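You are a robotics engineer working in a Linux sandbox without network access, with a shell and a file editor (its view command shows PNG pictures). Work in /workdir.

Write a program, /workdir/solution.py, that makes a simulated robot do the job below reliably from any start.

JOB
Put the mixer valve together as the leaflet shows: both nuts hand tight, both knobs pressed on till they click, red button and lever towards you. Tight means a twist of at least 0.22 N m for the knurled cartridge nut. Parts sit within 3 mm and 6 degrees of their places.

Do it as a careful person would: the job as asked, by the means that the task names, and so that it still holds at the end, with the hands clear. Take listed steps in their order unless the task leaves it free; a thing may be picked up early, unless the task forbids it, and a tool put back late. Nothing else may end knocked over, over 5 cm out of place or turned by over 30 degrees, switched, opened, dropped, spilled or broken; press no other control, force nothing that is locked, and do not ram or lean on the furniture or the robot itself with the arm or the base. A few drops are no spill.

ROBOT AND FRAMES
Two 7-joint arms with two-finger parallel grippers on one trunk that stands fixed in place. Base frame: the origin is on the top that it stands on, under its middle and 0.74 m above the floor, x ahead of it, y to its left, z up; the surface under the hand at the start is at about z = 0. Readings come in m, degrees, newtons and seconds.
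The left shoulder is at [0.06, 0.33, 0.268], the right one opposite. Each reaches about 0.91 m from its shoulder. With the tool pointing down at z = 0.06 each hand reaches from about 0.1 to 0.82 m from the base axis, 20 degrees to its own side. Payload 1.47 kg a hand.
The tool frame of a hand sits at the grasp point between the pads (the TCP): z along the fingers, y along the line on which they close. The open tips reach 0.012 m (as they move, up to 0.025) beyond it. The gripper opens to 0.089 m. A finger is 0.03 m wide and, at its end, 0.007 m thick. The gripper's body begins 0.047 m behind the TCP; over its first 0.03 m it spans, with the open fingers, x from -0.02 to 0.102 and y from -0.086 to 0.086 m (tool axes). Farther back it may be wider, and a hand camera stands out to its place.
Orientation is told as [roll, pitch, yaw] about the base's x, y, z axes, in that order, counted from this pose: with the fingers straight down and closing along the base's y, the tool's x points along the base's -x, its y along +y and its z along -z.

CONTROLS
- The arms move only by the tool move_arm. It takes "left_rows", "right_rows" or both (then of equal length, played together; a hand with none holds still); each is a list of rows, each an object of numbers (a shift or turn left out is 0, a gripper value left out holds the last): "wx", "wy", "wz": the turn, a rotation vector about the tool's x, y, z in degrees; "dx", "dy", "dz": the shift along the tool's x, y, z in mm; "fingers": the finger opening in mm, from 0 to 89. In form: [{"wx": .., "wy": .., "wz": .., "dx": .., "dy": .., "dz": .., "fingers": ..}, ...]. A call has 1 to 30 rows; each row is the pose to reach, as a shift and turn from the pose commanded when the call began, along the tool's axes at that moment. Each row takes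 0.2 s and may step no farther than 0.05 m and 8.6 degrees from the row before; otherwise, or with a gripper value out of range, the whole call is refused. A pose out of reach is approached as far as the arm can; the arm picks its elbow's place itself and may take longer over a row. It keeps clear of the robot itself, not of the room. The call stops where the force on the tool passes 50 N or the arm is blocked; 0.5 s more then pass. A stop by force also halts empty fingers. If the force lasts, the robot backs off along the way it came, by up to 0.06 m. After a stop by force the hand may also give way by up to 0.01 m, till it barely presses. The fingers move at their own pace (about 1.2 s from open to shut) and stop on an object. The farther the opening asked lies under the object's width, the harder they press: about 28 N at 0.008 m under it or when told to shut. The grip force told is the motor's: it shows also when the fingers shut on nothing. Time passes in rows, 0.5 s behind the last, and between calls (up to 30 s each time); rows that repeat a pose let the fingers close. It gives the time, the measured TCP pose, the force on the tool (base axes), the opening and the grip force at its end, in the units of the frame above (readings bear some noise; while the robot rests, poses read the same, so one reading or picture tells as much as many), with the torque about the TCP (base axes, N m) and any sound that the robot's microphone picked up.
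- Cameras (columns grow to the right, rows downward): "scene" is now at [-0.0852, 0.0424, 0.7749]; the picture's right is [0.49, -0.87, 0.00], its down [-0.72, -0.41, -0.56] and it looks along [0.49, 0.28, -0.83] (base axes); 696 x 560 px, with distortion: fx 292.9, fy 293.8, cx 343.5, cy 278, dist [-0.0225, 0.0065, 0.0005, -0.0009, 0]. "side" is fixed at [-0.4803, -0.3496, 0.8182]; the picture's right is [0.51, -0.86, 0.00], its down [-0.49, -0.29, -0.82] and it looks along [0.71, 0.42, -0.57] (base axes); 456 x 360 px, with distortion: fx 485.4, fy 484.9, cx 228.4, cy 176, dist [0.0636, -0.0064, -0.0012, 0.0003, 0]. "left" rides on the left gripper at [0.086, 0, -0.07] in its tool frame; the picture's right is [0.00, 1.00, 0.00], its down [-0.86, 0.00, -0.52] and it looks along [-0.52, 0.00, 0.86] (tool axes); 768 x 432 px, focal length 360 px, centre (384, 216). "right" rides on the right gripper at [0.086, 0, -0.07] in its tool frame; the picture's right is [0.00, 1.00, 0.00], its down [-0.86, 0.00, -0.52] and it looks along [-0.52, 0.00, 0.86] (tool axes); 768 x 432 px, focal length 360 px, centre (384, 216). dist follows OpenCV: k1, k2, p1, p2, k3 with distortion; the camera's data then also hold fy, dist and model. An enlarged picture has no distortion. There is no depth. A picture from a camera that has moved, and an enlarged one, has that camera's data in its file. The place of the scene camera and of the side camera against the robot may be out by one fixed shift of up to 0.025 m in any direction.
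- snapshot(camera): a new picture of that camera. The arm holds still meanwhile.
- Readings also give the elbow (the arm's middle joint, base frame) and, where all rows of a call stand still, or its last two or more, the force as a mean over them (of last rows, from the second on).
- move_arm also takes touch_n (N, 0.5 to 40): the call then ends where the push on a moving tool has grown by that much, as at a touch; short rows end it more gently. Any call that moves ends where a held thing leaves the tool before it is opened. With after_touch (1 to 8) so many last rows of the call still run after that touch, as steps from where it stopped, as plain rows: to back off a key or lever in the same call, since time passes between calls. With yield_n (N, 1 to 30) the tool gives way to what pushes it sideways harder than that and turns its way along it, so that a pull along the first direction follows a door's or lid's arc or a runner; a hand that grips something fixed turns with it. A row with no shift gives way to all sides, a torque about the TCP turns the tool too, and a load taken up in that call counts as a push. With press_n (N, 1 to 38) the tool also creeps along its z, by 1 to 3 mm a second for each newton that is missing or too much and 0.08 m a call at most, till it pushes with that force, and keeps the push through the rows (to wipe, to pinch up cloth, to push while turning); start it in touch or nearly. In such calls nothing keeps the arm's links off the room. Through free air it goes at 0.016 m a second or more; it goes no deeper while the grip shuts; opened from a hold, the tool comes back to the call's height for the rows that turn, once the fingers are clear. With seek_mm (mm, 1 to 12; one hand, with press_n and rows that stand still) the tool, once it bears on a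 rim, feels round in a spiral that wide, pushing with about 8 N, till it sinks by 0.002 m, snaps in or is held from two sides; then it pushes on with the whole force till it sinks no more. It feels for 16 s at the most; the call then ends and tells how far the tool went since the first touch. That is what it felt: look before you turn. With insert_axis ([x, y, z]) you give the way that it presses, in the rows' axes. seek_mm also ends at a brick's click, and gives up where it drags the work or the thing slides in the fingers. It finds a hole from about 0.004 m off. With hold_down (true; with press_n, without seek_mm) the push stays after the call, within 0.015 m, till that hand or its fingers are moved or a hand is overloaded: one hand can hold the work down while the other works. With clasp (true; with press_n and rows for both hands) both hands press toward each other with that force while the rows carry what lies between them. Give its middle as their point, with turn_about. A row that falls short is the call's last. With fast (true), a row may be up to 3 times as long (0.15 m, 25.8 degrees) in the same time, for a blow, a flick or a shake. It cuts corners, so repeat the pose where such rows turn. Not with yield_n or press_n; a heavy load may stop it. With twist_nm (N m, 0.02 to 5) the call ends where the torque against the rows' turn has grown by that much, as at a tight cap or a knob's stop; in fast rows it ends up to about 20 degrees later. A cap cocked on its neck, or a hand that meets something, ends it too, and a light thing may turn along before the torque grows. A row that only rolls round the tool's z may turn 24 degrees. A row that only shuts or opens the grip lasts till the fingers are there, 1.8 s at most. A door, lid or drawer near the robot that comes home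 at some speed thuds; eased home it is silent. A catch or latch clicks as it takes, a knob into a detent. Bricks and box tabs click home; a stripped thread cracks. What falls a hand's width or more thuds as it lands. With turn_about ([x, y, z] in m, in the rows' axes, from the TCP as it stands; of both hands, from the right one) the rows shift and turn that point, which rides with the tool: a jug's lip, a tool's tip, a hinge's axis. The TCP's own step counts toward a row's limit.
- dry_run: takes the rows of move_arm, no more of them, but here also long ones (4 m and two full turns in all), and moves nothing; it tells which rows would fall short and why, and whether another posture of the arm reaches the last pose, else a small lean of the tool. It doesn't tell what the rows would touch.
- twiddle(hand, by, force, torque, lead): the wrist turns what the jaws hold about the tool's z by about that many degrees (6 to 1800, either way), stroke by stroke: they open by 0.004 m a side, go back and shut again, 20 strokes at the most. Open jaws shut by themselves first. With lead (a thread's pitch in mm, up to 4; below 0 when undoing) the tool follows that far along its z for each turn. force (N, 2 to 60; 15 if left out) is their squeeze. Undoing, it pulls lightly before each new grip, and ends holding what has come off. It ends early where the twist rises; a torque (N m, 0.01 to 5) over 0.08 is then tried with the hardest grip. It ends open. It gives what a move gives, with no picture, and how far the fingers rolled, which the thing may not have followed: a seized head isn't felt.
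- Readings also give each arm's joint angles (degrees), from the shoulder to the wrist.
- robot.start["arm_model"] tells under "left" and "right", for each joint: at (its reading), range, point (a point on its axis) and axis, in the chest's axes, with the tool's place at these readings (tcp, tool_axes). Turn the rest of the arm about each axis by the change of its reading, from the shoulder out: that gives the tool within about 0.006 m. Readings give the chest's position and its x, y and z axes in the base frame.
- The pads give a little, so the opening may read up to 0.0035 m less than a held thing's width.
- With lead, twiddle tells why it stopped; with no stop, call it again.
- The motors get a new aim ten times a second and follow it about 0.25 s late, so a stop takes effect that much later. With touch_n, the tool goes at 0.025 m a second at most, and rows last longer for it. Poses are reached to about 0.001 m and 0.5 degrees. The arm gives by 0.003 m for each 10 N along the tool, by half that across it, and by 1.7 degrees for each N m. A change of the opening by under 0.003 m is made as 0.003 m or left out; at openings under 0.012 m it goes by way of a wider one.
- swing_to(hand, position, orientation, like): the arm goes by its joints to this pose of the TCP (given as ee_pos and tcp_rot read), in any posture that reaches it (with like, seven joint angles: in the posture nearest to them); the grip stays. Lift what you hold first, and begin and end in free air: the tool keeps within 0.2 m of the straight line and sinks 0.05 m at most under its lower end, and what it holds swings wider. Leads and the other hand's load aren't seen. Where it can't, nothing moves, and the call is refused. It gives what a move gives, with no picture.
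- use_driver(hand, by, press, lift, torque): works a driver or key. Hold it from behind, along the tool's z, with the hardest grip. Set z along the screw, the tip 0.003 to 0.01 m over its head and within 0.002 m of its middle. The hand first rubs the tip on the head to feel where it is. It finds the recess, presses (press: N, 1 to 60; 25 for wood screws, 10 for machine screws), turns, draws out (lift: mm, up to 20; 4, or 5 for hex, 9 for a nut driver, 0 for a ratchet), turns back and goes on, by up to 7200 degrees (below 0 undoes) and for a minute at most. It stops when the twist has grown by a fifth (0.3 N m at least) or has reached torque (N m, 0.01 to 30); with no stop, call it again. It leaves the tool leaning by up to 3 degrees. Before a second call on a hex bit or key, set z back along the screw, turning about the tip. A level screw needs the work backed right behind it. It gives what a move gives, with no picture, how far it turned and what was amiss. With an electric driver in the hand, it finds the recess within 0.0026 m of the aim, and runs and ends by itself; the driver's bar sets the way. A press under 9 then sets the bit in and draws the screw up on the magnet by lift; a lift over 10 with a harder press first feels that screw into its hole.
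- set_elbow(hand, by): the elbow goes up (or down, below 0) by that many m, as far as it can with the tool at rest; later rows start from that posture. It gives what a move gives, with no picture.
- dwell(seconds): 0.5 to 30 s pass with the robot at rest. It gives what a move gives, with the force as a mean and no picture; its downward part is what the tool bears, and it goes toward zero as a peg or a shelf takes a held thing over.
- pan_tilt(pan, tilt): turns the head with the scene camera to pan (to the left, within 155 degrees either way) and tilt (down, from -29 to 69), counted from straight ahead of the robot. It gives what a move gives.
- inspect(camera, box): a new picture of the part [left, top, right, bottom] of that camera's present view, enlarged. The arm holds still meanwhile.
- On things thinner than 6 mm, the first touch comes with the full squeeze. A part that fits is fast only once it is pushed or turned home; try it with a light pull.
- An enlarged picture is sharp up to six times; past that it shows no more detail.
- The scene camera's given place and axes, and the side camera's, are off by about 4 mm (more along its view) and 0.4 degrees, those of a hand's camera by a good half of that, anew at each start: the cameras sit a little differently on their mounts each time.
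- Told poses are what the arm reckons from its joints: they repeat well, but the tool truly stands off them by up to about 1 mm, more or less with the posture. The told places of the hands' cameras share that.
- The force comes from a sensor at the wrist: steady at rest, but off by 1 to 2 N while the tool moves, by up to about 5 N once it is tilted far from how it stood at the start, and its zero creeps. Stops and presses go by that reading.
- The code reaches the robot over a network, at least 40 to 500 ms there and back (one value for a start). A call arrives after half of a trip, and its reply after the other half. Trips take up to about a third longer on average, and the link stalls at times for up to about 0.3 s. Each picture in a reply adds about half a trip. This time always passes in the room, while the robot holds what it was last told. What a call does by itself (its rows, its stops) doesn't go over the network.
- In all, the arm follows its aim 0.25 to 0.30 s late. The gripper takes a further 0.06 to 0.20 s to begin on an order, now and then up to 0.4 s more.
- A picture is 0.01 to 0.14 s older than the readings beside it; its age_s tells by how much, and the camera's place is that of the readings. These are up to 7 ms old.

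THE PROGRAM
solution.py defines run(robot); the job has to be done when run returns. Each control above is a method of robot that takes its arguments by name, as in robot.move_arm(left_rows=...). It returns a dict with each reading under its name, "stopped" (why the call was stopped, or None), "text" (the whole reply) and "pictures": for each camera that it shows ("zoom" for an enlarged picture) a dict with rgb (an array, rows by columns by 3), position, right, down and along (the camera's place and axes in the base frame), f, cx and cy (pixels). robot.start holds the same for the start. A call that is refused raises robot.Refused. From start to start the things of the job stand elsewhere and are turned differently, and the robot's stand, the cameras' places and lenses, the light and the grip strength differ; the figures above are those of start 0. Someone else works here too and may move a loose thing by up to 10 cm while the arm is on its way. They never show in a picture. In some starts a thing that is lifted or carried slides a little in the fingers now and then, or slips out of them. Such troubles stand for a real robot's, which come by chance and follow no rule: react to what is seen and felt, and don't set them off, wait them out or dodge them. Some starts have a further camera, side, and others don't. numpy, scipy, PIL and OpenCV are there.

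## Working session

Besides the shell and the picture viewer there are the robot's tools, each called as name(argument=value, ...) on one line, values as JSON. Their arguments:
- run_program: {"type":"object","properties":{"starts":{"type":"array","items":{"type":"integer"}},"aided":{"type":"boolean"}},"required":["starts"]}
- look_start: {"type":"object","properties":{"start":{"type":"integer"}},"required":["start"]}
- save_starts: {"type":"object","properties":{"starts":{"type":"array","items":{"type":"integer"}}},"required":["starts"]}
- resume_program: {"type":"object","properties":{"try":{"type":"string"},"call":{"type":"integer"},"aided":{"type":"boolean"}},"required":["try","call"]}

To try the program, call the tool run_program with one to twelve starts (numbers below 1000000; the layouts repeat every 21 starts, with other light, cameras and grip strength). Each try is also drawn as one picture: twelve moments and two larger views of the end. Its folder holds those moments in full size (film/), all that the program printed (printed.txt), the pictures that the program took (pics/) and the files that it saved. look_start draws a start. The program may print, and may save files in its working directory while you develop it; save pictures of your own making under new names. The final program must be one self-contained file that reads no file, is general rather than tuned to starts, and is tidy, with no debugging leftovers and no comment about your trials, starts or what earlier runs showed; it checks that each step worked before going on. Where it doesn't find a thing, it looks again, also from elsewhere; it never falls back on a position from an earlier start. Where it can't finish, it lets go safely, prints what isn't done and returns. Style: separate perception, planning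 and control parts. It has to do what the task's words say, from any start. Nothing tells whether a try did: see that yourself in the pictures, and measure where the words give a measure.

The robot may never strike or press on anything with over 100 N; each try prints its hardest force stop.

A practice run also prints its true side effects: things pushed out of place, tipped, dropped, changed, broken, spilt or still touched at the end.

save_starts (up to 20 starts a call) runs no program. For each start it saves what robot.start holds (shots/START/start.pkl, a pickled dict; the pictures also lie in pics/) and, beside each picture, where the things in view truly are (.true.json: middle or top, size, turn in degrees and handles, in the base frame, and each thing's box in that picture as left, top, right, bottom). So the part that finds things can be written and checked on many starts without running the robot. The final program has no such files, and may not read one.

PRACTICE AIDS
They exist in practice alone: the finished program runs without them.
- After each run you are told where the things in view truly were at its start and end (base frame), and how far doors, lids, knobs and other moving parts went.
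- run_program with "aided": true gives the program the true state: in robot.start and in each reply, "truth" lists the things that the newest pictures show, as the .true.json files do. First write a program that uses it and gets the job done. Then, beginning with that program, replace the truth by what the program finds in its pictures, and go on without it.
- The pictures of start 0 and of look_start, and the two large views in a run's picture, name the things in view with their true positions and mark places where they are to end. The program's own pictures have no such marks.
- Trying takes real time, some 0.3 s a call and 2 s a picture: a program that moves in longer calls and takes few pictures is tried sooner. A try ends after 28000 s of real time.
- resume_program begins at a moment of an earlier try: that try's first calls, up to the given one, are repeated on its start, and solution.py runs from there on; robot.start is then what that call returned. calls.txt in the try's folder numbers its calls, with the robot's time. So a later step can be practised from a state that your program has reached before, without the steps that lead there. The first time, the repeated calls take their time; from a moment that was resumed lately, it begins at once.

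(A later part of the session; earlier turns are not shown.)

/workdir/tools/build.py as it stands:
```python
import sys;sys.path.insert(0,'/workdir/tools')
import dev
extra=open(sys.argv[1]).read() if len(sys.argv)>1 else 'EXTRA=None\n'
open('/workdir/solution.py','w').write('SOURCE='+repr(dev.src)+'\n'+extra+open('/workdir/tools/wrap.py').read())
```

```bash
cd /workdir && cat src/g_plan.py src/h_arm.py
```

```text
# =============================================================================
# Planning: ways to hold a part
# =============================================================================

DETOUR = 70.0  # the cost of setting a part down and taking it anew
MOST_LEAN = 53.0  # of the tool from the vertical


@dataclass
class Grips:
    """Tool poses in a part's frame that hold it across one width."""
    poses: np.ndarray
    costs: np.ndarray
    width: float

    def only(self, rows):
        return Grips(self.poses[rows], self.costs[rows], self.width)

    def spun(self, turns):
        return Grips(np.vstack([pose @ self.poses for pose in turns]), np.tile(self.costs, len(turns)), self.width)

    @property
    def openings(self):
        return self.width + SPARE, self.width

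    def balls(self, pose):
        """The hand's balls, open and shut, with the part at a pose."""
        return carried(pose @ self.poses, np.vstack([hand_balls(opening) for opening in self.openings]))


def top_grip(kind, spin, along=0.0, rise=0.0, roll=0.0):
    """The tool pose that holds a part from above, in the part's frame."""
    return shift(along, 0, kind.tips + rise) @ turn(x=roll) @ shift(z=finger_reach(kind.width)) @ turn(z=spin) @ DOWN


def top_grips(kind, leaning):
    """The grips in which a part can go onto the valve; there are more for one that leans."""
    rises, rolls = (0, 2, 4) if leaning else (0,), (0, -6, 6) if leaning and kind is PLATE else (0,)
    choices = np.array(list(itertools.product(kind.spins, kind.alongs, rises, rolls)))
    spin, along, rise, roll = choices.T
    costs = 0.3 * abs(along) + 3 * rise + 3 * abs(roll) + 0.1 * abs(wrap(2 * (spin - kind.spins[0]))) * (kind.turns > 1)
    return Grips(np.array([top_grip(kind, *choice) for choice in choices]), costs, kind.width)


def side_grips(kind, width, bottom, top):
    """Grips across a stretch of a part, from all directions. The longer the pads touch it, the better."""
    tip = finger_reach(width)
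    spots = np.array([shift(x, 0, z) for x in range(-20, 21, 4) for z in np.arange(bottom - 15.5, top + 16, 2)])
    poses = np.vstack([spots @ DOWN @ turn(y=lean) @ shift(z=-tip) for lean in range(-170, 181, 10)])
    line = carried(inv(poses), np.outer(np.arange(bottom + 0.5, top), [0, 0, 1, 0]))
    aside, depth = abs(line[..., 0]), tip - line[..., 2]
    margins = np.clip(np.minimum(14.5 - aside, depth) / 5, 0, 1) * (depth < 30)
    touch = margins.sum(1)
    sound = (touch > 3) & ~((aside < 20) & (depth > 34)).any(1)
    grips = Grips(poses, 3 * np.maximum(14 - touch, 0), width).only(sound)
    spins = kind.spins if kind is PLATE else range(0, 360, 15)
    return grips.spun([shift(along) @ turn(z=spin) for along in kind.alongs for spin in spins])


def end_grips(kind):
    """Grips between a round part's foot and its top."""
    length = kind.core.high[2]
    poses = [shift(z=length / 2) @ turn(x=side) @ shift(x, 0, depth - finger_reach(length))
             for side in (90, -90) for x in (-9, 0, 9) for depth in (5, 9)]
    return Grips(np.array(poses), np.full(len(poses), 20.0), length).spun([turn(z=s) for s in range(0, 360, 15)])


@lru_cache(maxsize=None)
def other_grips(kind):
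    """The grips in which a part can only be turned over or moved."""
    return [side_grips(kind, *band) for band in kind.bands] + ([] if kind is PLATE else [end_grips(kind)])


def best_stances(kind, grips, most_lean, margin):
    """For each grip: the direction in the part that points up when it is set down as near upright as may be,
    and how often it then has to be taken again. It may be let go at half the slant at which it would tip over."""
    backs = -grips.poses[:, :3, 2]
    balls = swollen(grips.balls(shift()), 8)
    ups, takes = np.tile(UP, (len(backs), 1)), np.full(len(backs), np.inf)
    tipping = np.degrees(np.arctan2(kind.core.high[1], kind.core.middle[2]))
    choices = [(UP, tipping, 1), (-UP, tipping if kind.reversible else 0, 1 if kind.reversible else 3),
               (unit(backs * [1, 1, 0] + [1e-6, 0, 0]), 90 - tipping, 2)]
    for rest, limit, count in choices[:1 if kind is PLATE else 3]:
        rest = np.broadcast_to(rest, backs.shape)
        toward_hand = unit(backs - (backs * rest).sum(1)[:, None] * rest)
        for slant in np.radians(np.arange(0, min(limit / 2, 25) + 0.1, 2.5)):
            up = unit(np.cos(slant) * rest + np.sin(slant) * toward_hand)
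            floor, core_floor = ((up @ body.corners.T).min(1) for body in (kind.body, kind.core))
            hand_floor = ((balls[..., :3] * up[:, None]).sum(-1) - balls[..., 3]).min(1)
            fits = ((backs * up).sum(1) > np.cos(np.radians(most_lean))) & (hand_floor > floor + margin)
            fits &= (floor > core_floor - 2.5) & (count < takes)
            ups[fits], takes[fits] = up[fits], count
    return ups, takes


def squared(part):
    """The part's pose; a round one is turned about its axis so that grips line up with the level."""
    axis, body = part.pose[:3, 2], part.kind.body
    if part.kind.turns > 1:
        return part.pose
    axis = -axis if part.kind.reversible and axis[2] < 0 else axis
    tilt = np.degrees(np.arccos(np.clip(axis[2], -1, 1)))
    stance = turn(z=heading(axis)) @ turn(y=tilt) @ turn(z=-15 * round(heading(axis) / 15))
    return shift(*part.middle) @ stance @ shift(*-body.middle)


def usable(part, grips):
    """The grips that come from above, keep off the bench and meet nothing that sticks out of the part."""
    grips = grips.only((part.pose @ grips.poses)[:, 2, 2] < -np.cos(np.radians(MOST_LEAN)))
    grips = grips.only(lowest(swollen(grips.balls(part.pose), 6)) > 1)
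    corners = part.kind.body.corners
    x, y, z, _ = np.moveaxis(carried(inv(grips.poses), np.c_[corners, np.zeros(len(corners))]), -1, 0)
    in_the_way = (abs(y) > grips.width / 2 + 0.8) & (abs(x) < 17) & (z < finger_reach(grips.width) + 1.5)
    return grips.only(~in_the_way.any(1))


def shortlist(part, grips, things):
    """For each direction of the hand the best grip that keeps clear of things, and the detours that follow it."""
    grips = usable(part, grips)
    grips.costs = grips.costs + 0.4 * np.degrees(np.arccos(np.clip(-(part.pose @ grips.poses)[:, 2, 2], -1, 1)))
    detours = best_stances(part.kind, grips, MOST_LEAN, 1)[1]
    balls = grips.balls(part.pose)
    room = room_round(balls.reshape(-1, 4), things).reshape(balls.shape[:2]).min(1, initial=AMPLE)
    order = np.argsort(grips.costs + 3 * DETOUR * detours + cramped(room))
    order = order[(room[order] > 0.5) & np.isfinite(detours[order])]
    order = order[np.unique(grips.poses[order, :3, :3].round(2) + 0.0, axis=0, return_index=True)[1]]
    return grips.only(order), detours[order]


# =============================================================================
# Planning: grasps, placings and views
# =============================================================================

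TWISTS = ((0, 0), (35, 14), (-35, 14), (70, 40), (-70, 40))  # of the upper arm, with their costs
BACK_OFF = 90.0  # from a grasp up to the pose that looks at it
HOVER = 135.0  # height of a part's foot while it is carried over the valve
AT_HAND = 20.0  # a posture with no joint farther off than this needs no route


@dataclass
class Approach:
    """A straight way for one arm from a pose in free air down to a working pose."""
    arm: object
    high: np.ndarray
    low: np.ndarray
    angles: np.ndarray  # at the high pose
    low_angles: np.ndarray
    cost: float
    width: float = 0.0  # of the part between the pads
    detours: int = 0  # how often the part has to be set down before it can go to its place

    @property
    def at_hand(self):
        return abs(self.angles - self.arm.angles).max() < AT_HAND


def cramped(room):
    return 40 * np.exp(-np.maximum(room, 0) / 8)


def rate(world, arm, lows, highs, costs, openings, without=(), only_best=True):
    """The approach for each pair of poses, or None where there is none (or a better one is known)."""
    kin, gaps = arm.kin, world.clearance(arm, without, column(world.other(arm)))
    tool = np.vstack([hand_balls(opening) for opening in openings])
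    found = [None] * len(lows)
    best = np.full(len(lows), np.inf)
    for twist, penalty in TWISTS:
        rows = np.flatnonzero(costs + penalty < (best.min(initial=np.inf) if only_best else best))
        if not len(rows):
            break
        low = kin.solve(lows[rows], kin.seeds(lows[rows], np.add(PLAIN, [0, 0, twist, 0, 0, 0, 0])))
        rows, low = rows[kin.slack(low) > 5], low[kin.slack(low) > 5]
        high = kin.solve(highs[rows], low)
        sound = (kin.slack(high) > 5) & (abs(high - low).max(1) < 45) & (abs(low[:, 4]) < 100) & ~arm.shuns(high)
        rows, low, high = rows[sound], low[sound], high[sound]
        if not len(rows):
            continue
        far = abs(high - arm.angles).max(1) >= AT_HAND  # from afar the part is less well known: keep a reserve
        slack, room = np.minimum(kin.slack(low), kin.slack(high)), np.full(len(rows), AMPLE)
        for share in (0, 0.15, 0.5, 1):
            balls = swollen(kin.balls(low + share * (high - low), tool), 1 + 2 * far[:, None, None])
            room = np.minimum(room, np.minimum(gaps(balls), lowest(balls[:, balls[0, :, 3] > BULKY])))
        total = (costs[rows] + penalty + cramped(room) + 25 * np.exp((7 - slack) / 8)
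                 + 0.06 * norm((high - arm.angles) * JOINT_COSTS, axis=1) + 15 * far + 90 * arm.misgivings(high).sum(1))
        for k in np.flatnonzero((room > 0.5 * far) & (slack > 5 + 2 * far) & (total < best[rows])):
            row = rows[k]
            best[row], found[row] = total[k], Approach(arm, highs[row], lows[row], high[k], low[k], total[k])
    return found


def cheapest(approaches):
    return min((a for a in approaches if a), key=lambda a: a.cost, default=None)


def rate_on_valve(world, arm, lows, foot, opening, **options):
    """Approaches from above to tool poses at a part whose foot is at a height on the valve."""
    return rate(world, arm, lows, shift(z=HOVER - foot) @ lows, np.zeros(len(lows)), [opening], **options)


def plan_placing(world, arm, kind, hold, seat):
    """The best way to bring a held part, at `hold` in the tool frame, to its seat."""
    spins = range(0, 360, 15) if kind.turns == 1 else [0]
    lows = np.array([seat @ turn(z=spin) @ inv(hold) for spin in spins])
    return cheapest(rate_on_valve(world, arm, lows, seat[2, 3], kind.width + 6))


def plan_fastening(world, part, tool, opening):
    """The best way for either hand to a tool pose on a part, in the valve's frame, turned in any way."""
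    turns = np.array([tool @ turn(z=spin) for spin in range(0, 360, 15)])
    return cheapest(approach for arm in world.arms for approach in rate_on_valve(
        world, arm, arm.valve @ turns, part.pose[2, 3], opening, without=[part]))


def placing_costs(world, arm, kind, grips, seat):
    """What it takes to seat a part in each grip; infinite where it can't be done."""
    if kind.turns == 1:
        placings = [plan_placing(world, arm, kind, inv(top_grip(kind, 0)), seat)] * len(grips.poses)
    else:
        placings = rate_on_valve(world, arm, seat @ grips.poses, seat[2, 3], kind.width + 6, only_best=False)
    return np.array([placing.cost if placing else np.inf for placing in placings])


def looking_poses(part, lows):
    """Poses behind the grasps from which the hand's camera has the whole part in view."""
    highs = lows @ shift(z=-BACK_OFF)
    if part.kind is PLATE:
        highs[:, :3, 3] += highs[:, :3, 0] * ((inv(highs) @ np.r_[part.middle, 1])[:, :1] + 25)
    return highs


def plan_grasp(world, part, seat, without=(), arms=None):
    """The best approach of some arm to a part; with a seat, one that brings it there in the fewest steps."""
    without, arms, kind, found = (part, *without), arms or world.arms, part.kind, []
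    part = Part(kind, squared(part))

    def consider(arm, grips, costs, detours):
        lows = part.pose @ grips.poses
        approaches = rate(world, arm, lows, looking_poses(part, lows), grips.costs + costs, grips.openings, without)
        for approach, count in zip(approaches, detours):
            if approach:
                approach.width, approach.detours = grips.width, int(count)
                found.append(approach)

    grips = usable(part, top_grips(kind, tilt_of(part.pose) > 2))
    for arm in arms if len(grips.poses) else ():
        placing = np.full(len(grips.poses), np.inf) if seat is None else placing_costs(world, arm, kind, grips, seat)
        consider(arm, grips, np.minimum(0.4 * placing, DETOUR), np.isinf(placing))
    if not found or cheapest(found).cost > DETOUR + 30:
        for grips in other_grips(kind):
            grips, detours = shortlist(part, grips, world.things(without))
            for arm in arms:
                consider(arm, grips, DETOUR * (3 * detours - 2), detours)
    return cheapest(found)


def settled(part):
    """A part that was let go on the bench, once it has tipped onto its foot, its side or its top."""
    excess = tilt_of(part.pose) - 90 * round(tilt_of(part.pose) / 90)
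    pose = shift(*part.middle) @ turn(*excess * unit(np.cross(part.pose[:3, 2], UP))) @ shift(*-part.middle) @ part.pose
    return Part(part.kind, shift(z=-Part(part.kind, pose).bottom) @ pose, 1.0)


def free_spots(world, part, shunned):
    """Spots on the bench with room for a part, best first and well apart, each as a pose along the valve."""
    spots = level_grid(world.valve @ shift(y=-110), 330, 210, 20).reshape(-1, 3)
    poses = np.array([shift(*spot) @ turn(z=yaw_of(world.valve)) for spot in spots])
    balls = carried(poses, part_balls(part))
    room = room_round(balls.reshape(-1, 4), world.things(), 90).reshape(balls.shape[:2]).min(1)
    reach = cdist(spots, [arm.kin.base for arm in world.arms]).min(1)
    costs = -0.6 * room + 0.03 * norm(spots - place(world.valve), axis=1) + 0.3 * np.maximum(360 - reach, 0)
    costs += 0.4 * np.maximum(200 - spots[:, 0], 0)  # beside the trunk the arms are hemmed in
    costs[room < 12] = np.inf
    for point in shunned:
        costs[norm(spots - point * [1, 1, 0], axis=1) < 40 + part.kind.body.size] = np.inf
    while np.isfinite(costs).any():
        best = costs.argmin()
        costs[norm(spots - spots[best], axis=1) < 55] = np.inf
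        yield poses[best]


def plan_set_down(world, arm, shunned):
    """A way to set the held part on a free spot, away from the shunned points, so that it can well be taken again."""
    kind, hold = arm.load.kind, arm.load.pose
    grip = Grips(inv(hold)[None], np.zeros(1), arm.span)
    (up,), (takes,) = best_stances(kind, grip, MOST_LEAN + 5, -1)
    stance = turn(y=-np.degrees(np.arccos(up[2]))) @ turn(z=-heading(up))
    stance = shift(*-apply(stance, kind.core.middle)[:2], -Part(kind, stance).bottom) @ stance
    found = []
    for spot in free_spots(world, Part(kind, stance), shunned):
        poses = np.array([spot @ turn(z=spin) @ stance for spin in range(0, 360, 180 if kind is PLATE else 30)])
        facing = 25 * poses[:, :3, 2] @ unit(place(spot) - arm.kin.base)  # the top of a lying part should face the arm
        lows = poses @ inv(hold)
        approach = cheapest(rate(world, arm, lows, lows @ shift(z=-BACK_OFF), facing, grip.openings))
        if approach:
            again = plan_grasp(world, settled(Part(kind, approach.low @ hold)), None)
            approach.cost = 0.5 * approach.cost + 6 * len(found) + (again.cost if again else 1000)
            found.append(approach)
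            if len(found) > 11 or len(found) > 2 and again and again.detours <= max(takes - 1, 1):
                break
    return cheapest(found)


def plan_valve_view(world, arm, wrist):
    """A pose that looks down on the valve, with the wrist near an angle."""
    point = apply(world.valve, [0, 0, 155])
    turns = np.arange(-45, 46, 15)
    facing = heading(point - arm.kin.base) - 180 - arm.kin.side * wrist
    poses = np.array([upright_tool(point, facing + angle) @ shift(15) for angle in turns])
    return cheapest(rate(world, arm, poses, poses, 0.5 * abs(turns), [arm.opening]))


def plan_part_view(world, part, earlier=()):
    """A pose of either hand that looks down on a part, from another side than the earlier eyes."""
    height, aside, yaw = np.array(list(itertools.product((125, 180), (20, 75, 130), range(0, 360, 30)))).T
    poses = np.array([upright_tool(part.middle + h * UP, y) @ shift(x) for h, x, y in zip(height, aside, yaw)])
    points = apply(part.pose, part.kind.body.corners[::8])
    found = []
    for arm in world.arms:
        eyes, fixed = (poses @ arm.mount)[:, :3, 3], column(world.other(arm))
        hidden = np.array([1 - world.visible(eye, points, fixed).mean() for eye in eyes])
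        costs = 0.2 * (height - 125) + 0.2 * aside + 120 * hidden
        for eye in earlier:
            costs += 0.6 * np.maximum(120 - norm(eyes - eye, axis=1), 0)
        found += rate(world, arm, poses, poses, costs, [arm.opening])
    return cheapest(found)


def plan_search_view(world, spots, chances):
    """The pose of either hand from which its camera sees the likeliest spots."""
    likeliest = np.argsort(-chances)[:400]
    spots, chances = spots[likeliest], chances[likeliest] / chances[likeliest].sum()
    best = None
    for arm in world.arms:
        angles = stations(arm.kin, ((230, 300), (420, 260), (600, 240)), (-135, -45, 45, 135))
        balls, fixed = arm.kin.balls(angles, arm.tool_balls()), column(world.other(arm))
        clear = (world.clearance(arm, other_balls=fixed)(balls) > 30) & ~arm.shuns(angles)
        for posture, pose, own in zip(angles[clear], arm.kin.poses(angles[clear]), balls[clear]):
            camera = pose @ arm.mount
            seen = arm.frames(camera, spots) & (norm(spots - place(camera), axis=1) < 500)
            way = 0.0004 * norm((posture - arm.angles) * JOINT_COSTS)
            if best is None or way - chances[seen].sum() < best.cost:
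                seen[seen] = world.visible(place(camera), spots[seen], np.vstack([own, fixed]))
                best = cheapest([best, Approach(arm, pose, pose, posture, posture, way - chances[seen].sum())])
    return best
# =============================================================================
# Control: one arm with its camera
# =============================================================================

ROW_KEYS = ("dx", "dy", "dz", "wx", "wy", "wz")


class Setback(Exception):
    """A step went wrong and can be tried again."""


class Slipped(Setback):
    """The held part has left the fingers."""

    def __init__(self, part):
        super().__init__(f"the {part.kind.name} slipped from the fingers")
        self.part = part


class GiveUp(Exception):
    """The job can't be finished."""


def camera_pose(picture):
    return frame(picture["right"], picture["down"], picture["along"], 1000 * np.array(picture["position"]))


def as_view(picture, wood=None):
    return View(picture["rgb"], camera_pose(picture), picture["f"], (picture["cx"], picture["cy"]), wood)


class Arm:
    def __init__(self, robot, hand):
        self.robot, self.hand = robot, hand
        self.kin = Kinematics(robot.start, hand)
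        self.load = None  # the held part, with its pose in the tool frame
        self.span = 0.0  # its width between the pads
        self.valve = None  # the valve's pose as this arm reckons it
        self.shunned = []  # postures that it couldn't get to
        self.clicked = False
        self.read(robot.start)
        self.lens = as_view(robot.start["pictures"][hand])
        self.mount = inv(self.pose) @ self.lens.pose

    # -- state ----------------------------------------------------------------

    def read(self, reply):
        self.pose = shift(*1000 * np.array(reply[f"{self.hand}_ee_pos"]))
        self.pose[:3, :3] = Rotation.from_euler("xyz", reply[f"{self.hand}_tcp_rot"], degrees=True).as_matrix()
        self.pose = self.pose @ DOWN
        self.angles = np.array(reply[f"{self.hand}_joint angles"], float)
        self.opening = 1000 * reply[f"{self.hand}_width"]
        self.stopped = reply["stopped"] or ""
        self.clicked |= any(sound in str(reply.get("heard")) for sound in ("snap", "click"))
        if self.load and (self.opening < self.span - 5 or "left the tool" in self.stopped):
            part, self.load = self.held(), None
            raise Slipped(part)

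    def misgivings(self, angles):
        """How near each posture is to each shunned one, from 0 to 1."""
        return np.exp(-cdist(angles * JOINT_COSTS, np.reshape(self.shunned, (-1, 7)) * JOINT_COSTS) / 40)

    def shuns(self, angles):
        return (self.misgivings(angles)[:, -3:] > 0.75).any(1)

    def tool_balls(self):
        return np.vstack([hand_balls(self.opening)] + ([part_balls(self.load)] if self.load else []))

    def balls(self):
        return self.kin.balls(self.angles, self.tool_balls())[0]

    def held(self):
        """The held part in the base frame."""
        return Part(self.load.kind, self.pose @ self.load.pose)

    # -- camera ---------------------------------------------------------------

    def frames(self, camera, points):
        """Which points the camera would have in its picture from a pose."""
        return self.lens.covers(self.lens.posed(camera).project(points), 25)

    def look(self, point=None, radius=0.0):
        """A picture of the whole view, or an enlarged one round a point."""
        if point is None:
            picture = self.robot.snapshot(camera=self.hand)["pictures"][self.hand]
        else:
            lens = self.lens.posed(self.pose @ self.mount)
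            half = lens.extent * np.clip(radius * lens.density(point) / lens.extent[1], 1 / 12, 1 / 2)
            middle = np.clip(lens.project(point), half, lens.extent - half)
            box = np.round(np.r_[middle - half, middle + half]).astype(int).tolist()
            picture = self.robot.inspect(camera=self.hand, box=box)["pictures"]["zoom"]
        return as_view(picture, self.lens.wood).posed(self.pose @ self.mount)

    # -- motion ---------------------------------------------------------------

    def play(self, rows, **options):
        try:
            self.read(self.robot.move_arm(**{f"{self.hand}_rows": rows}, **options))
        except self.robot.Refused as refusal:
            raise Setback(f"the {self.hand} arm can't make that move: {refusal}")

    def play_poses(self, poses, **options):
        """Goes through some poses; tells whether it got to the last."""
        self.play([dict(zip(ROW_KEYS, as_six(inv(self.pose) @ pose).tolist())) for pose in poses], **options)
        return self.arrived(poses[-1])

    def arrived(self, pose):
        return not self.stopped and norm(place(self.pose - pose)) < 4

    def glide(self, pose, step=25.0, **options):
        """Goes straight to a pose, `step` mm a row; tells whether it got there."""
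        six = as_six(inv(self.pose) @ pose)
        count = int(np.clip(np.ceil(max(norm(six[:3]) / step, norm(six[3:]) / 6)), 1, 30))
        return self.play_poses([self.pose @ nudge(six * k / count) for k in range(1, count + 1)], **options)

    def grip(self, opening):
        self.play([{"fingers": float(opening)}])

    def let_go(self, opening):
        self.load = None
        self.grip(opening)

    def swing(self, angles):
        """Goes to a posture by the joints; where that is refused, as next to the other arm, by short rows."""
        pose = self.kin.poses(angles)[0]
        orientation = Rotation.from_matrix((pose @ inv(DOWN))[:3, :3]).as_euler("xyz", degrees=True)
        try:
            self.read(self.robot.swing_to(hand=self.hand, position=(place(pose) / 1000).tolist(),
                                          orientation=orientation.tolist(), like=angles.tolist()))
        except self.robot.Refused:
            way = self.kin.poses(np.linspace(self.angles, angles, 3 + int(abs(angles - self.angles).sum() / 4))[1:])
            for first in range(0, len(way), 10):
                if not self.play_poses(way[first:first + 10]):
                    break
        if not self.arrived(pose) or abs(self.angles - angles).max() > 2 * AT_HAND:
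            self.shunned.append(angles)
            raise Setback(f"the {self.hand} arm can't go that way")

    def follow(self, route):
        for one, other in zip(route, route[1:]):
            if abs(other - one).max() > 0.2:
                for stop in swings(self.kin, one, other):
                    self.swing(stop)

    def twiddle(self, by, lead, torque):
        """Turns what is between the jaws; tells how far, and whether the twist rose to the torque."""
        reply = self.robot.twiddle(hand=self.hand, by=by, force=25, torque=torque, lead=lead)
        self.read(reply)
        return abs(reply["fingers rolled"]), "rose to the torque" in self.stopped
```

```bash
cd /workdir && sed -n 1,330p src/i_job.py
```

```text
# =============================================================================
# The job: keeping track of the bench
# =============================================================================


def persist(action, tries):
    """Repeats an action until it goes without a setback."""
    for _ in range(tries):
        try:
            return action()
        except Setback as setback:
            reason = setback
    raise GiveUp(reason)


def window_round(part):
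    return shift(*part.middle[:2]), 165, 165


def within(window, points):
    return (abs(apply(inv(window[0]), points)[..., :2]) < np.array(window[1:]) - 10).all(-1)


class Lookout:
    """Uses the cameras to learn where things are, and moves the arms for that."""

    def __init__(self, robot):
        self.robot = robot
        self.arms = [Arm(robot, "left"), Arm(robot, "right")]
        self.world = World(self.arms, *self.find_station())
        self.wanted = [step.kind for step in STEPS]
        self.astray = set()  # kinds of which a part may lie in any stance
        self.phantoms = []  # parts that turned out not to be there
        self.spots = self.chances = None  # places on the bench, and how likely a missing part is at each

    # -- moving about ---------------------------------------------------------

    def travel(self, approach):
        """Brings an arm to the top of an approach; the other one steps aside."""
        if approach is None:
            raise Setback("no arm can get there")
        routes = plan_travel(self.world, approach)
        if routes is None:
            approach.arm.shunned.append(approach.angles)
            raise Setback("there is no free way")
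        self.world.other(approach.arm).follow(routes[0])
        approach.arm.follow(routes[1])
        return approach.arm

    def park(self, arm, merit):
        for rest in rests(self.world, arm, merit)[:4]:
            route = plan_route(self.world, arm, rest, 25)
            if route is not None:
                return arm.follow(route)

    # -- the fixed cameras ----------------------------------------------------

    def mosaic(self, camera):
        """A fixed camera's whole view, from nine enlarged parts."""
        extent = as_view(self.robot.start["pictures"][camera]).extent
        corners = [np.array([column, row]) * extent * 0.325 for row in range(3) for column in range(3)]
        boxes = [np.r_[corner, corner + 0.35 * extent].astype(int).tolist() for corner in corners]
        tiles = [as_view(self.robot.inspect(camera=camera, box=box)["pictures"]["zoom"]) for box in boxes]
        view = stitch(tiles, tiles[4].focal)
        view.wood = wood_tones(view, level_grid(shift(230), 150, 250, 5))
        return view

    def wide_views(self):
        yield self.mosaic("scene")
        if "side" in self.robot.start["pictures"]:
            yield self.mosaic("side")
        pan, tilt = self.robot.start["head pan, tilt"]
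        for aside in (-35, 35, 0):
            self.robot.pan_tilt(pan=pan + aside, tilt=tilt)
            for arm in self.arms:
                arm.glide(turn(z=-4 * arm.kin.side) @ shift(z=30) @ arm.pose, touch_n=8)
            yield self.mosaic("scene")

    def find_station(self):
        """The poses of the valve, the leaflet and the wall."""
        for view in self.wide_views():
            score, valve = find_valve(view)
            if score > SURE:
                score, leaflet = find_leaflet(view, valve)
                if score > LIKELY:
                    return valve, leaflet, find_wall(view, valve, leaflet)
        raise GiveUp("I can't see the valve and its leaflet")

    def overview(self):
        """Looks over the whole bench with the scene camera, past the arms."""
        eye = place(camera_pose(self.robot.start["pictures"]["scene"]))
        shares = self.chances / self.chances.sum()
        for arm in self.arms:
            self.park(arm, lambda stack: np.array([-900 * shares @ behind_balls(eye, self.spots, b) for b in stack]))
        view = align_to_valve(self.mosaic("scene"), self.world.valve)
        score, leaflet = find_leaflet(view, self.world.valve)
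        if score > SURE:
            self.world.leaflet = leaflet
        self.observe(view, self.bench())

    # -- the hands' cameras ---------------------------------------------------

    def calibrate(self, arm):
        """Measures the empty valve from three sides, which also tells how the hand's camera sits."""
        world, views = self.world, []
        for wrist in sorted([-110, 0, 110], reverse=arm.angles[6] > 0):
            self.travel(plan_valve_view(world, arm, wrist))
            if not views:
                view = arm.look()
                arm.lens.wood = view.wood = wood_tones(view, level_grid(world.valve, 300, 200, 5))
                score, valve = find_valve_closely(view, world.valve)
                if score < 0.28:
                    raise Setback("the valve isn't where it seemed to be")
            views.append(arm.look(apply(valve, [0, 0, 60]), 52 + 38 * abs(arm.pose[:3, 0] @ valve[:3, 0])))
        error, valve = fit_mount(views, valve)
        if np.median([score_of(view.posed(view.pose @ error), VALVE_TOP, valve) for view in views]) < LIKELY:
            raise Setback("the pictures of the valve don't agree")
        arm.mount, arm.valve = arm.mount @ error, valve
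        correction = valve @ inv(world.valve)
        world.valve, world.leaflet, world.wall = valve, correction @ world.leaflet, correction @ world.wall

    def prepare(self):
        for arm in self.arms:
            persist(lambda: self.calibrate(arm), 4)
        spots = level_grid(self.world.valve @ shift(y=-40), 625, 400, 25, 10).reshape(-1, 3)
        self.spots = spots[room_round(np.c_[spots, np.zeros(len(spots))], self.world.fixtures()) > 5]
        self.chances = np.exp(-(norm(self.spots - place(self.world.valve), axis=1) / 450) ** 4)
        persist(self.overview, 3)

    def bench(self):
        """The window in which parts are looked for: its middle and its half sides."""
        return (self.world.valve @ shift(y=-50), *((640, 410) if self.astray else (510, 345)))

    def observe(self, view, window, expected=()):
        """Brings the list of loose parts up to date within a window, where some may be expected."""
        def visible(points):
            near_enough = norm(points - view.eye, axis=-1) < view.focal / 0.5
            return view.covers(view.project(points)) & near_enough & world.visible(view.eye, points)

        def in_sight(part):
            return visible(apply(part.pose, part.kind.body.corners)).mean()

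        def credible(found):
            for part, phantom in itertools.product(found, self.phantoms):
                if part.kind is phantom.kind and norm(part.middle - phantom.middle) < 30:
                    part.score *= 0.87
            return [part for part in found if part.score > LIKELY and in_sight(part) > 0.5]

        world, grid, screens = self.world, level_grid(*window, 3), self.world.screens()
        kinds = [kind for kind in KINDS if kind in self.wanted]
        seen = credible([part for kind in kinds for part in find_standing(view, kind, grid, visible)])
        for kind in [kind for kind in kinds if kind in self.astray]:
            others = [p for p in best_apart(seen + world.loose, self.wanted) if p.kind is not kind and p.score > 0.72]
            bare = partial(world.bare, view.eye, parts=others)
            hints = [np.r_[p.middle[:2], p.bottom * (p.bottom > 30)] for p in expected if p.kind is kind]
            for part in find_strays(view, kind, grid, visible, bare, screens, hints):
                seen += credible([part])
                if len(best_apart([p for p in seen if p.kind is kind and p.score > 0.72], self.wanted)) \
                        == self.wanted.count(kind):
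                    break
        for part in world.loose:
            if within(window, part.middle) and in_sight(part) > 0.6:
                if part.score > TRUSTED and not any(overlap(part, other) for other in seen):
                    self.suspect(part.middle, 110)
                part.score *= 0.62 if in_sight(part) > 0.95 else 0.85
        world.loose = best_apart([part for part in world.loose + seen if part.score > LIKELY], self.wanted)
        self.chances[within(window, self.spots) & visible(self.spots)] *= 0.15

    def examine(self, arm, part):
        """Looks closely at a part under the hand; gives it anew, or None if it isn't there."""
        world, kind = self.world, part.kind
        world.loose = [other for other in world.loose if other is not part]
        self.observe(arm.look(), window_round(part), [part])
        guesses = [other for other in world.loose if other.kind is kind and norm(other.middle - part.middle) < 30]
        world.loose = [other for other in world.loose if other not in guesses]
        if kind in self.astray or all(guess.score < part.score for guess in guesses):
            guesses.append(part)
        neighbours = [other.shape for other in world.loose if apart(other.pose, part.pose) < 120]
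        screens = world.screens() + world.trunk() + neighbours
        view = arm.look(guesses[0].middle, kind.body.size + (22 if kind in self.astray else 8))
        fit = max((refind(view, guess, screens) for guess in guesses),
                  key=lambda fit: evidence(view, *fit.shape, fit.score, screens))
        if fit.score > SURE:
            world.loose = [other for other in world.loose if not overlap(other, fit)] + [fit]
            return fit
        self.refute(part)
        return None

    def inspect_seat(self, arm, step):
        """The step's part on or over its seat, or None; where it doesn't look right, it looks from other sides."""
        world, kind = self.world, step.kind
        home, eyes, fits = Part(kind, step.seat(world.valve)), [], []
        for _ in range(3):
            arm = arm or self.travel(plan_part_view(world, home, eyes))
            seat = step.seat(arm.valve)
            view = arm.look(apply(seat, kind.body.middle) + 8 * UP, kind.body.size + 18)
            fits.append(find_on_seat(view, kind, seat, world.screens(arm.valve)))
            fits[-1].pose = world.valve @ inv(arm.valve) @ fits[-1].pose
            if fits[-1].score > 0.65 and step.holds(world.valve, fits[-1]):
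                break
            arm, eyes = None, eyes + [view.eye]
        world.loose = [part for part in world.loose if part.kind is not kind or apart(part.pose, home.pose) > 20]
        fit = max(fits, key=lambda fit: fit.score + 0.1 * step.holds(world.valve, fit))
        if fit.score < 0.6:
            return None
        world.loose.append(fit)
        return fit

    def refute(self, part):
        """Notes that a part isn't where it seemed to be."""
        self.world.loose = [other for other in self.world.loose if other is not part]
        self.phantoms.append(part)
        if part.score > TRUSTED:
            self.suspect(part.middle, 110)

    def suspect(self, point, spread):
        """Notes that a part has gone missing near a point."""
        distance = norm((self.spots - point)[:, :2], axis=1) / spread
        self.chances = np.maximum(self.chances, 0.01) + np.exp(-distance ** 2) + 0.15 * np.exp(-distance / 1.5)

    def search(self):
        """Takes one more look at where a missing part is likeliest to be."""
        arm = self.travel(plan_search_view(self.world, self.spots, self.chances * within(self.bench(), self.spots)))
        self.observe(arm.look(), self.bench())

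    def known(self, kind):
        return [part for part in self.world.loose if part.kind is kind]


# =============================================================================
# The job: handling the parts
# =============================================================================

TOUCH = 4.0  # N


class Handler:
    """Finds parts, takes them, and sets them down to turn them over or to make room."""

    def __init__(self, lookout):
        self.lookout, self.world = lookout, lookout.world
        self.looks = 0  # spent on searching since a part was last taken

    def grasp(self, approach, part):
        """Goes down an approach, closes on the part and lifts it."""
        arm, kind = approach.arm, part.kind
        arm.grip(approach.width + SPARE)
        if arm.glide(approach.low @ shift(z=-45), touch_n=TOUCH) and arm.glide(approach.low, 4, touch_n=TOUCH):
            arm.grip(0)
            if abs(arm.opening - approach.width) < 2.5:
                hold = inv(arm.pose) @ squared(part)
                arm.load, arm.span = Part(kind, shift(y=-apply(hold, kind.core.middle)[1]) @ hold), arm.opening
                self.world.loose.remove(part)
            else:
                arm.grip(approach.width + SPARE)
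        elif not arm.stopped:
            arm.shunned.append(approach.angles)
            arm.glide(approach.high, 15)
            raise Setback(f"the {arm.hand} hand falls short of the {kind.name}")
        if arm.load and (tilt_of(arm.pose) < 170 or part.bottom > 30):
            arm.glide(shift(z=20 if part.bottom < 30 else max(20, HOVER - part.bottom)) @ arm.pose, 8)
        if not arm.load or part.bottom < 30:
            arm.glide(approach.low @ shift(z=-BACK_OFF), 15)
        if not arm.load:
            self.lookout.refute(part)
            self.lookout.observe(arm.look(), window_round(part))
            raise Setback(f"the fingers missed the {kind.name}")

    def take(self, part, seat):
        """Looks at a part closely and takes it; gives the approach, or None if that didn't come about."""
        world, kind = self.world, part.kind
        approach = None if kind in self.lookout.astray else plan_grasp(world, part, seat)
        for looks in range(5):
            if approach:
                approach.arm.grip(approach.width + SPARE)
            arm = self.lookout.travel(approach or plan_part_view(world, part))
            part = self.lookout.examine(arm, part)
            if part is None:
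                return None
            approach = looks > 1 and plan_grasp(world, part, seat, arms=[arm]) or plan_grasp(world, part, seat)
            if approach is None:
                return self.make_room(part)
            if approach.arm is arm and approach.at_hand:
                self.grasp(approach, part)
                return approach
        approach.arm.shunned.append(approach.angles)
        raise Setback(f"the {kind.name} can't be reached")

    def make_room(self, part):
        """Moves away the neighbour that keeps the fingers from a part."""
        for other in sorted(self.world.loose, key=lambda p: norm(p.middle - part.middle))[1:4]:
            if plan_grasp(self.world, part, None, [other]) and plan_grasp(self.world, other, None):
                return self.move_aside(other, [part.middle])
        self.lookout.refute(part)
        raise Setback(f"the {part.kind.name} can't be reached")

    def move_aside(self, part, shunned):
        approach = self.take(part, None)
        if approach:
            self.set_down(approach.arm, shunned)

    def set_down(self, arm, shunned=()):
        """Sets the held part on a free spot, as near upright as the grip allows."""
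        shunned = list(shunned)
        for _ in range(3):
            self.measure_load(arm)
            approach = plan_set_down(self.world, arm, shunned)
            self.lookout.travel(approach)
            planned = arm.load.pose
            self.measure_load(arm)
            low = approach.low @ planned @ inv(arm.load.pose)
            if arm.glide(shift(z=15) @ low, touch_n=TOUCH):
                arm.glide(shift(z=-10) @ low, 1.5, touch_n=TOUCH)
            part = arm.held()
            if part.bottom < 7:
                arm.let_go(arm.span + SPARE)
                self.world.loose.append(settled(part))
                if tilt_of(part.pose) > 10 or tilt_of(arm.pose) < 170:
                    self.lookout.astray.add(part.kind)
                arm.glide(arm.pose @ shift(z=-BACK_OFF), 10)
                return
            arm.glide(approach.high)
            shunned.append(part.middle)
        raise Setback(f"there is no free spot for the {arm.load.kind.name}")

    def put_away(self, arm):
        """Gets rid of the held part: on a free spot, or else on what is under the hand."""
        try:
            self.set_down(arm)
        except Setback:
```

```bash
cd /workdir && sed -n 330,600p src/i_job.py
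```

```text
        except Setback:
            if arm.load:
                arm.glide(shift(z=-arm.held().bottom - 5) @ arm.pose, 8, touch_n=TOUCH)
                arm.let_go(arm.span + SPARE)
                arm.glide(shift(z=BACK_OFF) @ arm.pose, 12)

    def measure_load(self, arm):
        part = arm.held()
        view = arm.look(part.middle, part.kind.body.size + 10)
        fit = find_in_hand(view, part, arm.pose, arm.opening)
        if fit.score > 0.35:
            arm.load = Part(part.kind, inv(arm.pose) @ fit.pose)

    def find(self, kind):
        """A loose part of a kind. The longer it has to look for one, the weaker a match it follows up."""
        lookout = self.lookout
        for doubt in itertools.count():
            part = max(lookout.known(kind), key=lambda p: p.score + (p.bottom > 30 and p.score > TRUSTED), default=None)
            if part and part.score > TRUSTED - 0.07 * doubt:
                return part
            self.looks += 1
            if self.looks > 36:
                raise GiveUp(f"I can't find the {kind.name}")
            if self.looks > 5:
                lookout.astray.add(kind)
            if self.looks % 7 == 3 and self.looks > 7:
                lookout.phantoms.clear()
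            if self.looks == 14 and kind is not PLATE and lookout.known(PLATE):  # it may lie under or on the plate
                plate = lookout.known(PLATE)[0]
                self.move_aside(plate, [plate.middle])
                lookout.suspect(plate.middle, 80)
            if self.looks % 7 == 3:
                lookout.overview()
            else:
                lookout.search()

    def fetch(self, kind, seat):
        """Gives an arm that holds a part in a grip that suits its seat."""
        for _ in range(10):
            for arm in self.world.arms:
                if arm.load:
                    self.set_down(arm)
            approach = self.take(self.find(kind), seat)
            if approach and not approach.detours:
                self.looks = 0
                return approach.arm
        raise Setback(f"I can't get hold of the {kind.name}")


# =============================================================================
# The job: the leaflet's steps
# =============================================================================


@dataclass
class Step:
    name: str
    kind: Kind
    along: float  # where on the valve
    foot: float  # height of the part's foot when it is home
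    rest: float  # ... when it is merely put on
    entry: float  # ... when it may first touch
    push: float = 5.0  # the force that puts it on, in N

    def seat(self, valve, foot=None):
        return valve @ shift(self.along, 0, self.foot if foot is None else foot)

    def holds(self, valve, part, foot=None):
        """Whether a part sits straight on the seat, no higher than it rests there or than a given height."""
        off = inv(self.seat(valve, self.rest if foot is None else foot)) @ squared(part)
        straight = tilt_of(off) < 4.5 and (part.kind.turns == 1 or abs(yaw_of(off)) < 4)
        return part.kind is self.kind and straight and norm(off[:2, 3]) < 3.2 and off[2, 3] < 3


STEPS = (Step("white cartridge into the hot bore", WHITE, -BORE_X, 48, 48, 73, 14),
         Step("blue cartridge into the cold bore", FLOW, BORE_X, 48, 48, 73, 14),
         Step("nut on the hot side", NUTS, -BORE_X, 66, 70.3, 84),
         Step("nut on the cold side", NUTS, BORE_X, 66, 70.3, 84),
         Step("stop ring on the white cartridge", RING, -BORE_X, 82, 82, 91),
         Step("sleeve on the hot side", SLEEVES, -BORE_X, 48, 48, 83),
         Step("sleeve on the cold side", SLEEVES, BORE_X, 48, 48, 83),
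         Step("face plate", PLATE, 0, 68, 68, 93),
         Step("temperature knob", KNOB, -BORE_X, 94, 95, 111, 10),
         Step("lever knob", LEVER, BORE_X, 94, 95, 111, 10))
NUT_PITCH = 1.5
NUT_TORQUE = 0.35  # N m; well above the 0.22 that counts as tight
GIVE = 0.7  # how far the arm yields, in mm for each N


class Fitter:
    """Fits the parts to the valve."""

    def __init__(self, lookout):
        self.lookout, self.world, self.handler = lookout, lookout.world, Handler(lookout)
        self.dropped = None  # a part that fell and hasn't been looked for yet

    def aim(self, arm, step, foot):
        """The tool pose that puts the held part upright over its seat, with its foot at a height."""
        seat = step.seat(arm.valve, foot)
        if step.kind.turns == 1:
            seat = seat @ turn(z=yaw_of(inv(seat) @ arm.held().pose))
        return seat @ inv(arm.load.pose)

    def push(self, arm, step, pose):
        return arm.glide(shift(z=-4 - GIVE * step.push) @ pose, 2, touch_n=step.push)

    def insert(self, arm, step):
        """Lowers the held part until it rests where it belongs, and lets go of it."""
        self.lookout.travel(plan_placing(self.world, arm, step.kind, arm.load.pose, step.seat(arm.valve)))
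        for attempt in range(4):
            self.handler.measure_load(arm)
            arm.glide(self.aim(arm, step, HOVER - 12), 8)
            if arm.glide(self.aim(arm, step, step.entry + 3), 5, touch_n=TOUCH):
                self.push(arm, step, self.aim(arm, step, step.rest))
            if attempt and arm.held().bottom > step.rest + 2:
                arm.play([{"dz": 0.0}] * 3, press_n=8, seek_mm=2 + attempt)
                self.push(arm, step, shift(z=step.rest - arm.held().bottom) @ arm.pose)
            foot = arm.held().bottom
            if foot < step.rest + min(2 + attempt, 4):
                arm.let_go(step.kind.width + 9)
            arm.glide(shift(z=HOVER - foot) @ arm.pose, 12)
            if not arm.load:
                return
        raise Setback(f"the {step.kind.name} doesn't go on")

    def reach(self, part, tool, opening):
        """Brings a hand over a part on the valve; gives its approach to a tool pose in the valve's frame."""
        approach = plan_fastening(self.world, part, tool, opening)
        if approach:
            approach.arm.grip(opening)
        self.lookout.travel(approach)
        return approach

    def screw(self, step, nut):
        """Turns the nut down until it is tight; gives the arm. A nut that binds early is taken off again."""
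        approach = self.reach(nut, step.seat(shift(), nut.bottom) @ top_grip(NUTS, 0), NUTS.width + SPARE)
        arm, turned_by, tight = approach.arm, 0.0, False
        if arm.glide(approach.low, 5, touch_n=TOUCH):
            while not tight and turned_by < 2000:
                angle, tight = arm.twiddle(720, NUT_PITCH, NUT_TORQUE)
                turned_by += max(angle, 90)
        early = tight and turned_by < 0.4 * 360 * (nut.bottom - step.foot - 1) / NUT_PITCH
        if early:
            arm.twiddle(-turned_by - 360, -NUT_PITCH, 2 * NUT_TORQUE)
        arm.grip(NUTS.width + SPARE)
        arm.glide(shift(z=HOVER - step.foot) @ arm.pose, 12)
        if early or not tight:
            raise Setback("the nut doesn't run down")
        return arm

    def press(self, step, knob):
        """Presses on the knob's top with shut fingers, clear of its button, until it clicks; gives the arm."""
        top = step.seat(shift()) @ shift(0, 6, BARE_KNOB.high[2] + finger_reach(0)) @ DOWN
        approach = self.reach(knob, top, 0)
        arm = approach.arm
        arm.glide(shift(z=6) @ approach.low, 8, touch_n=TOUCH)
        for force in (24, 30, 36):
            if not any(a.clicked for a in self.world.arms):
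                arm.glide(shift(z=-10 - GIVE * force) @ approach.low, 3, touch_n=force)
        home = any(a.clicked for a in self.world.arms) or arm.pose[2, 3] < approach.low[2, 3] + 1
        arm.glide(approach.high, 12)
        arm.grip(step.kind.width + SPARE)
        if not home:
            raise Setback(f"the {step.kind.name} doesn't click")
        return arm

    def track_down(self, step):
        """Looks for a part that fell: on the seats under it, then round about."""
        lookout, part = self.lookout, self.dropped
        lookout.astray.add(part.kind)
        for arm in self.world.arms:
            arm.grip(70)
        for other in STEPS:
            if part.kind is step.kind is other.kind and other not in STEPS[:STEPS.index(step)] \
                    and apart(part.pose, other.seat(self.world.valve)) < 40:
                lookout.inspect_seat(None, other)
        self.dropped = None
        lookout.suspect(part.middle, 110)
        for _ in range(3):
            if len(lookout.known(part.kind)) < lookout.wanted.count(part.kind):
                lookout.search()

    def fit(self, step):
        """One attempt at a step, from whatever state the last one left."""
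        lookout, valve = self.lookout, self.world.valve
        if self.dropped:
            self.track_down(step)
        part = next((part for part in lookout.known(step.kind) if step.holds(valve, part)), None)
        if part is None:
            arm = self.handler.fetch(step.kind, step.seat(valve))
            for each in self.world.arms:
                each.clicked = False
            self.insert(arm, step)
            part = self.confirm(arm, step, step.rest)
        if step.kind is NUTS:
            part = self.confirm(self.screw(step, part), step, step.foot)
        elif step.kind in (KNOB, LEVER):
            part = self.confirm(self.press(step, part), step, step.foot)
        self.world.loose.remove(part)
        self.world.mounted.append(Part(step.kind, step.seat(valve)))
        lookout.wanted.remove(step.kind)

    def confirm(self, arm, step, foot):
        """The step's part, seen to sit on its seat with its foot at a height."""
        part = self.lookout.inspect_seat(arm, step)
        if part is None:
            self.dropped = Part(step.kind, step.seat(self.world.valve))
        if part is None or not step.holds(self.world.valve, part, foot):
            self.lookout.astray.add(step.kind)
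            raise Setback(f"the {step.kind.name} isn't home")
        return part

    def carry_out(self, step):
        def attempt():
            try:
                self.fit(step)
            except Slipped as slip:
                self.dropped = slip.part
                raise

        persist(attempt, 12)
        for arm in self.world.arms:
            arm.shunned.clear()

    def withdraw(self):
        """Puts down what the hands still hold, and takes them clear of the valve."""
        valve = np.array([[*apply(self.world.valve, [0, 0, 60]), 140]])

        def attempt():
            for arm in self.world.arms:
                if arm.load:
                    self.handler.put_away(arm)
                self.lookout.park(arm, lambda balls: np.minimum(ball_gaps(balls, valve), 120))

        persist(attempt, 4)


def run(robot):
    left, fitter = list(STEPS), None
    try:
        lookout = Lookout(robot)
        lookout.prepare()
        fitter = Fitter(lookout)
        while left:
            fitter.carry_out(left[0])
            left.pop(0)
    except (GiveUp, Setback) as reason:
        print(f"Stopped: {reason}. Not done: {', '.join(step.name for step in left)}.")
    try:
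        if fitter:
            fitter.withdraw()
    except GiveUp as reason:
        print(f"The hands may not be clear: {reason}.")
    if not left:
        print("The mixer valve is assembled.")
```

```bash
cd /workdir && python3 tools/build.py && ls -la solution.py main.py && rm -rf /tmp/src_bak_024 && cp -r src /tmp/src_bak_024
```

```text
-rw-r--r-- 1 agent agent 118294 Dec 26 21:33 main.py
-rw-r--r-- 1 agent agent 128139 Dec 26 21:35 solution.py
```

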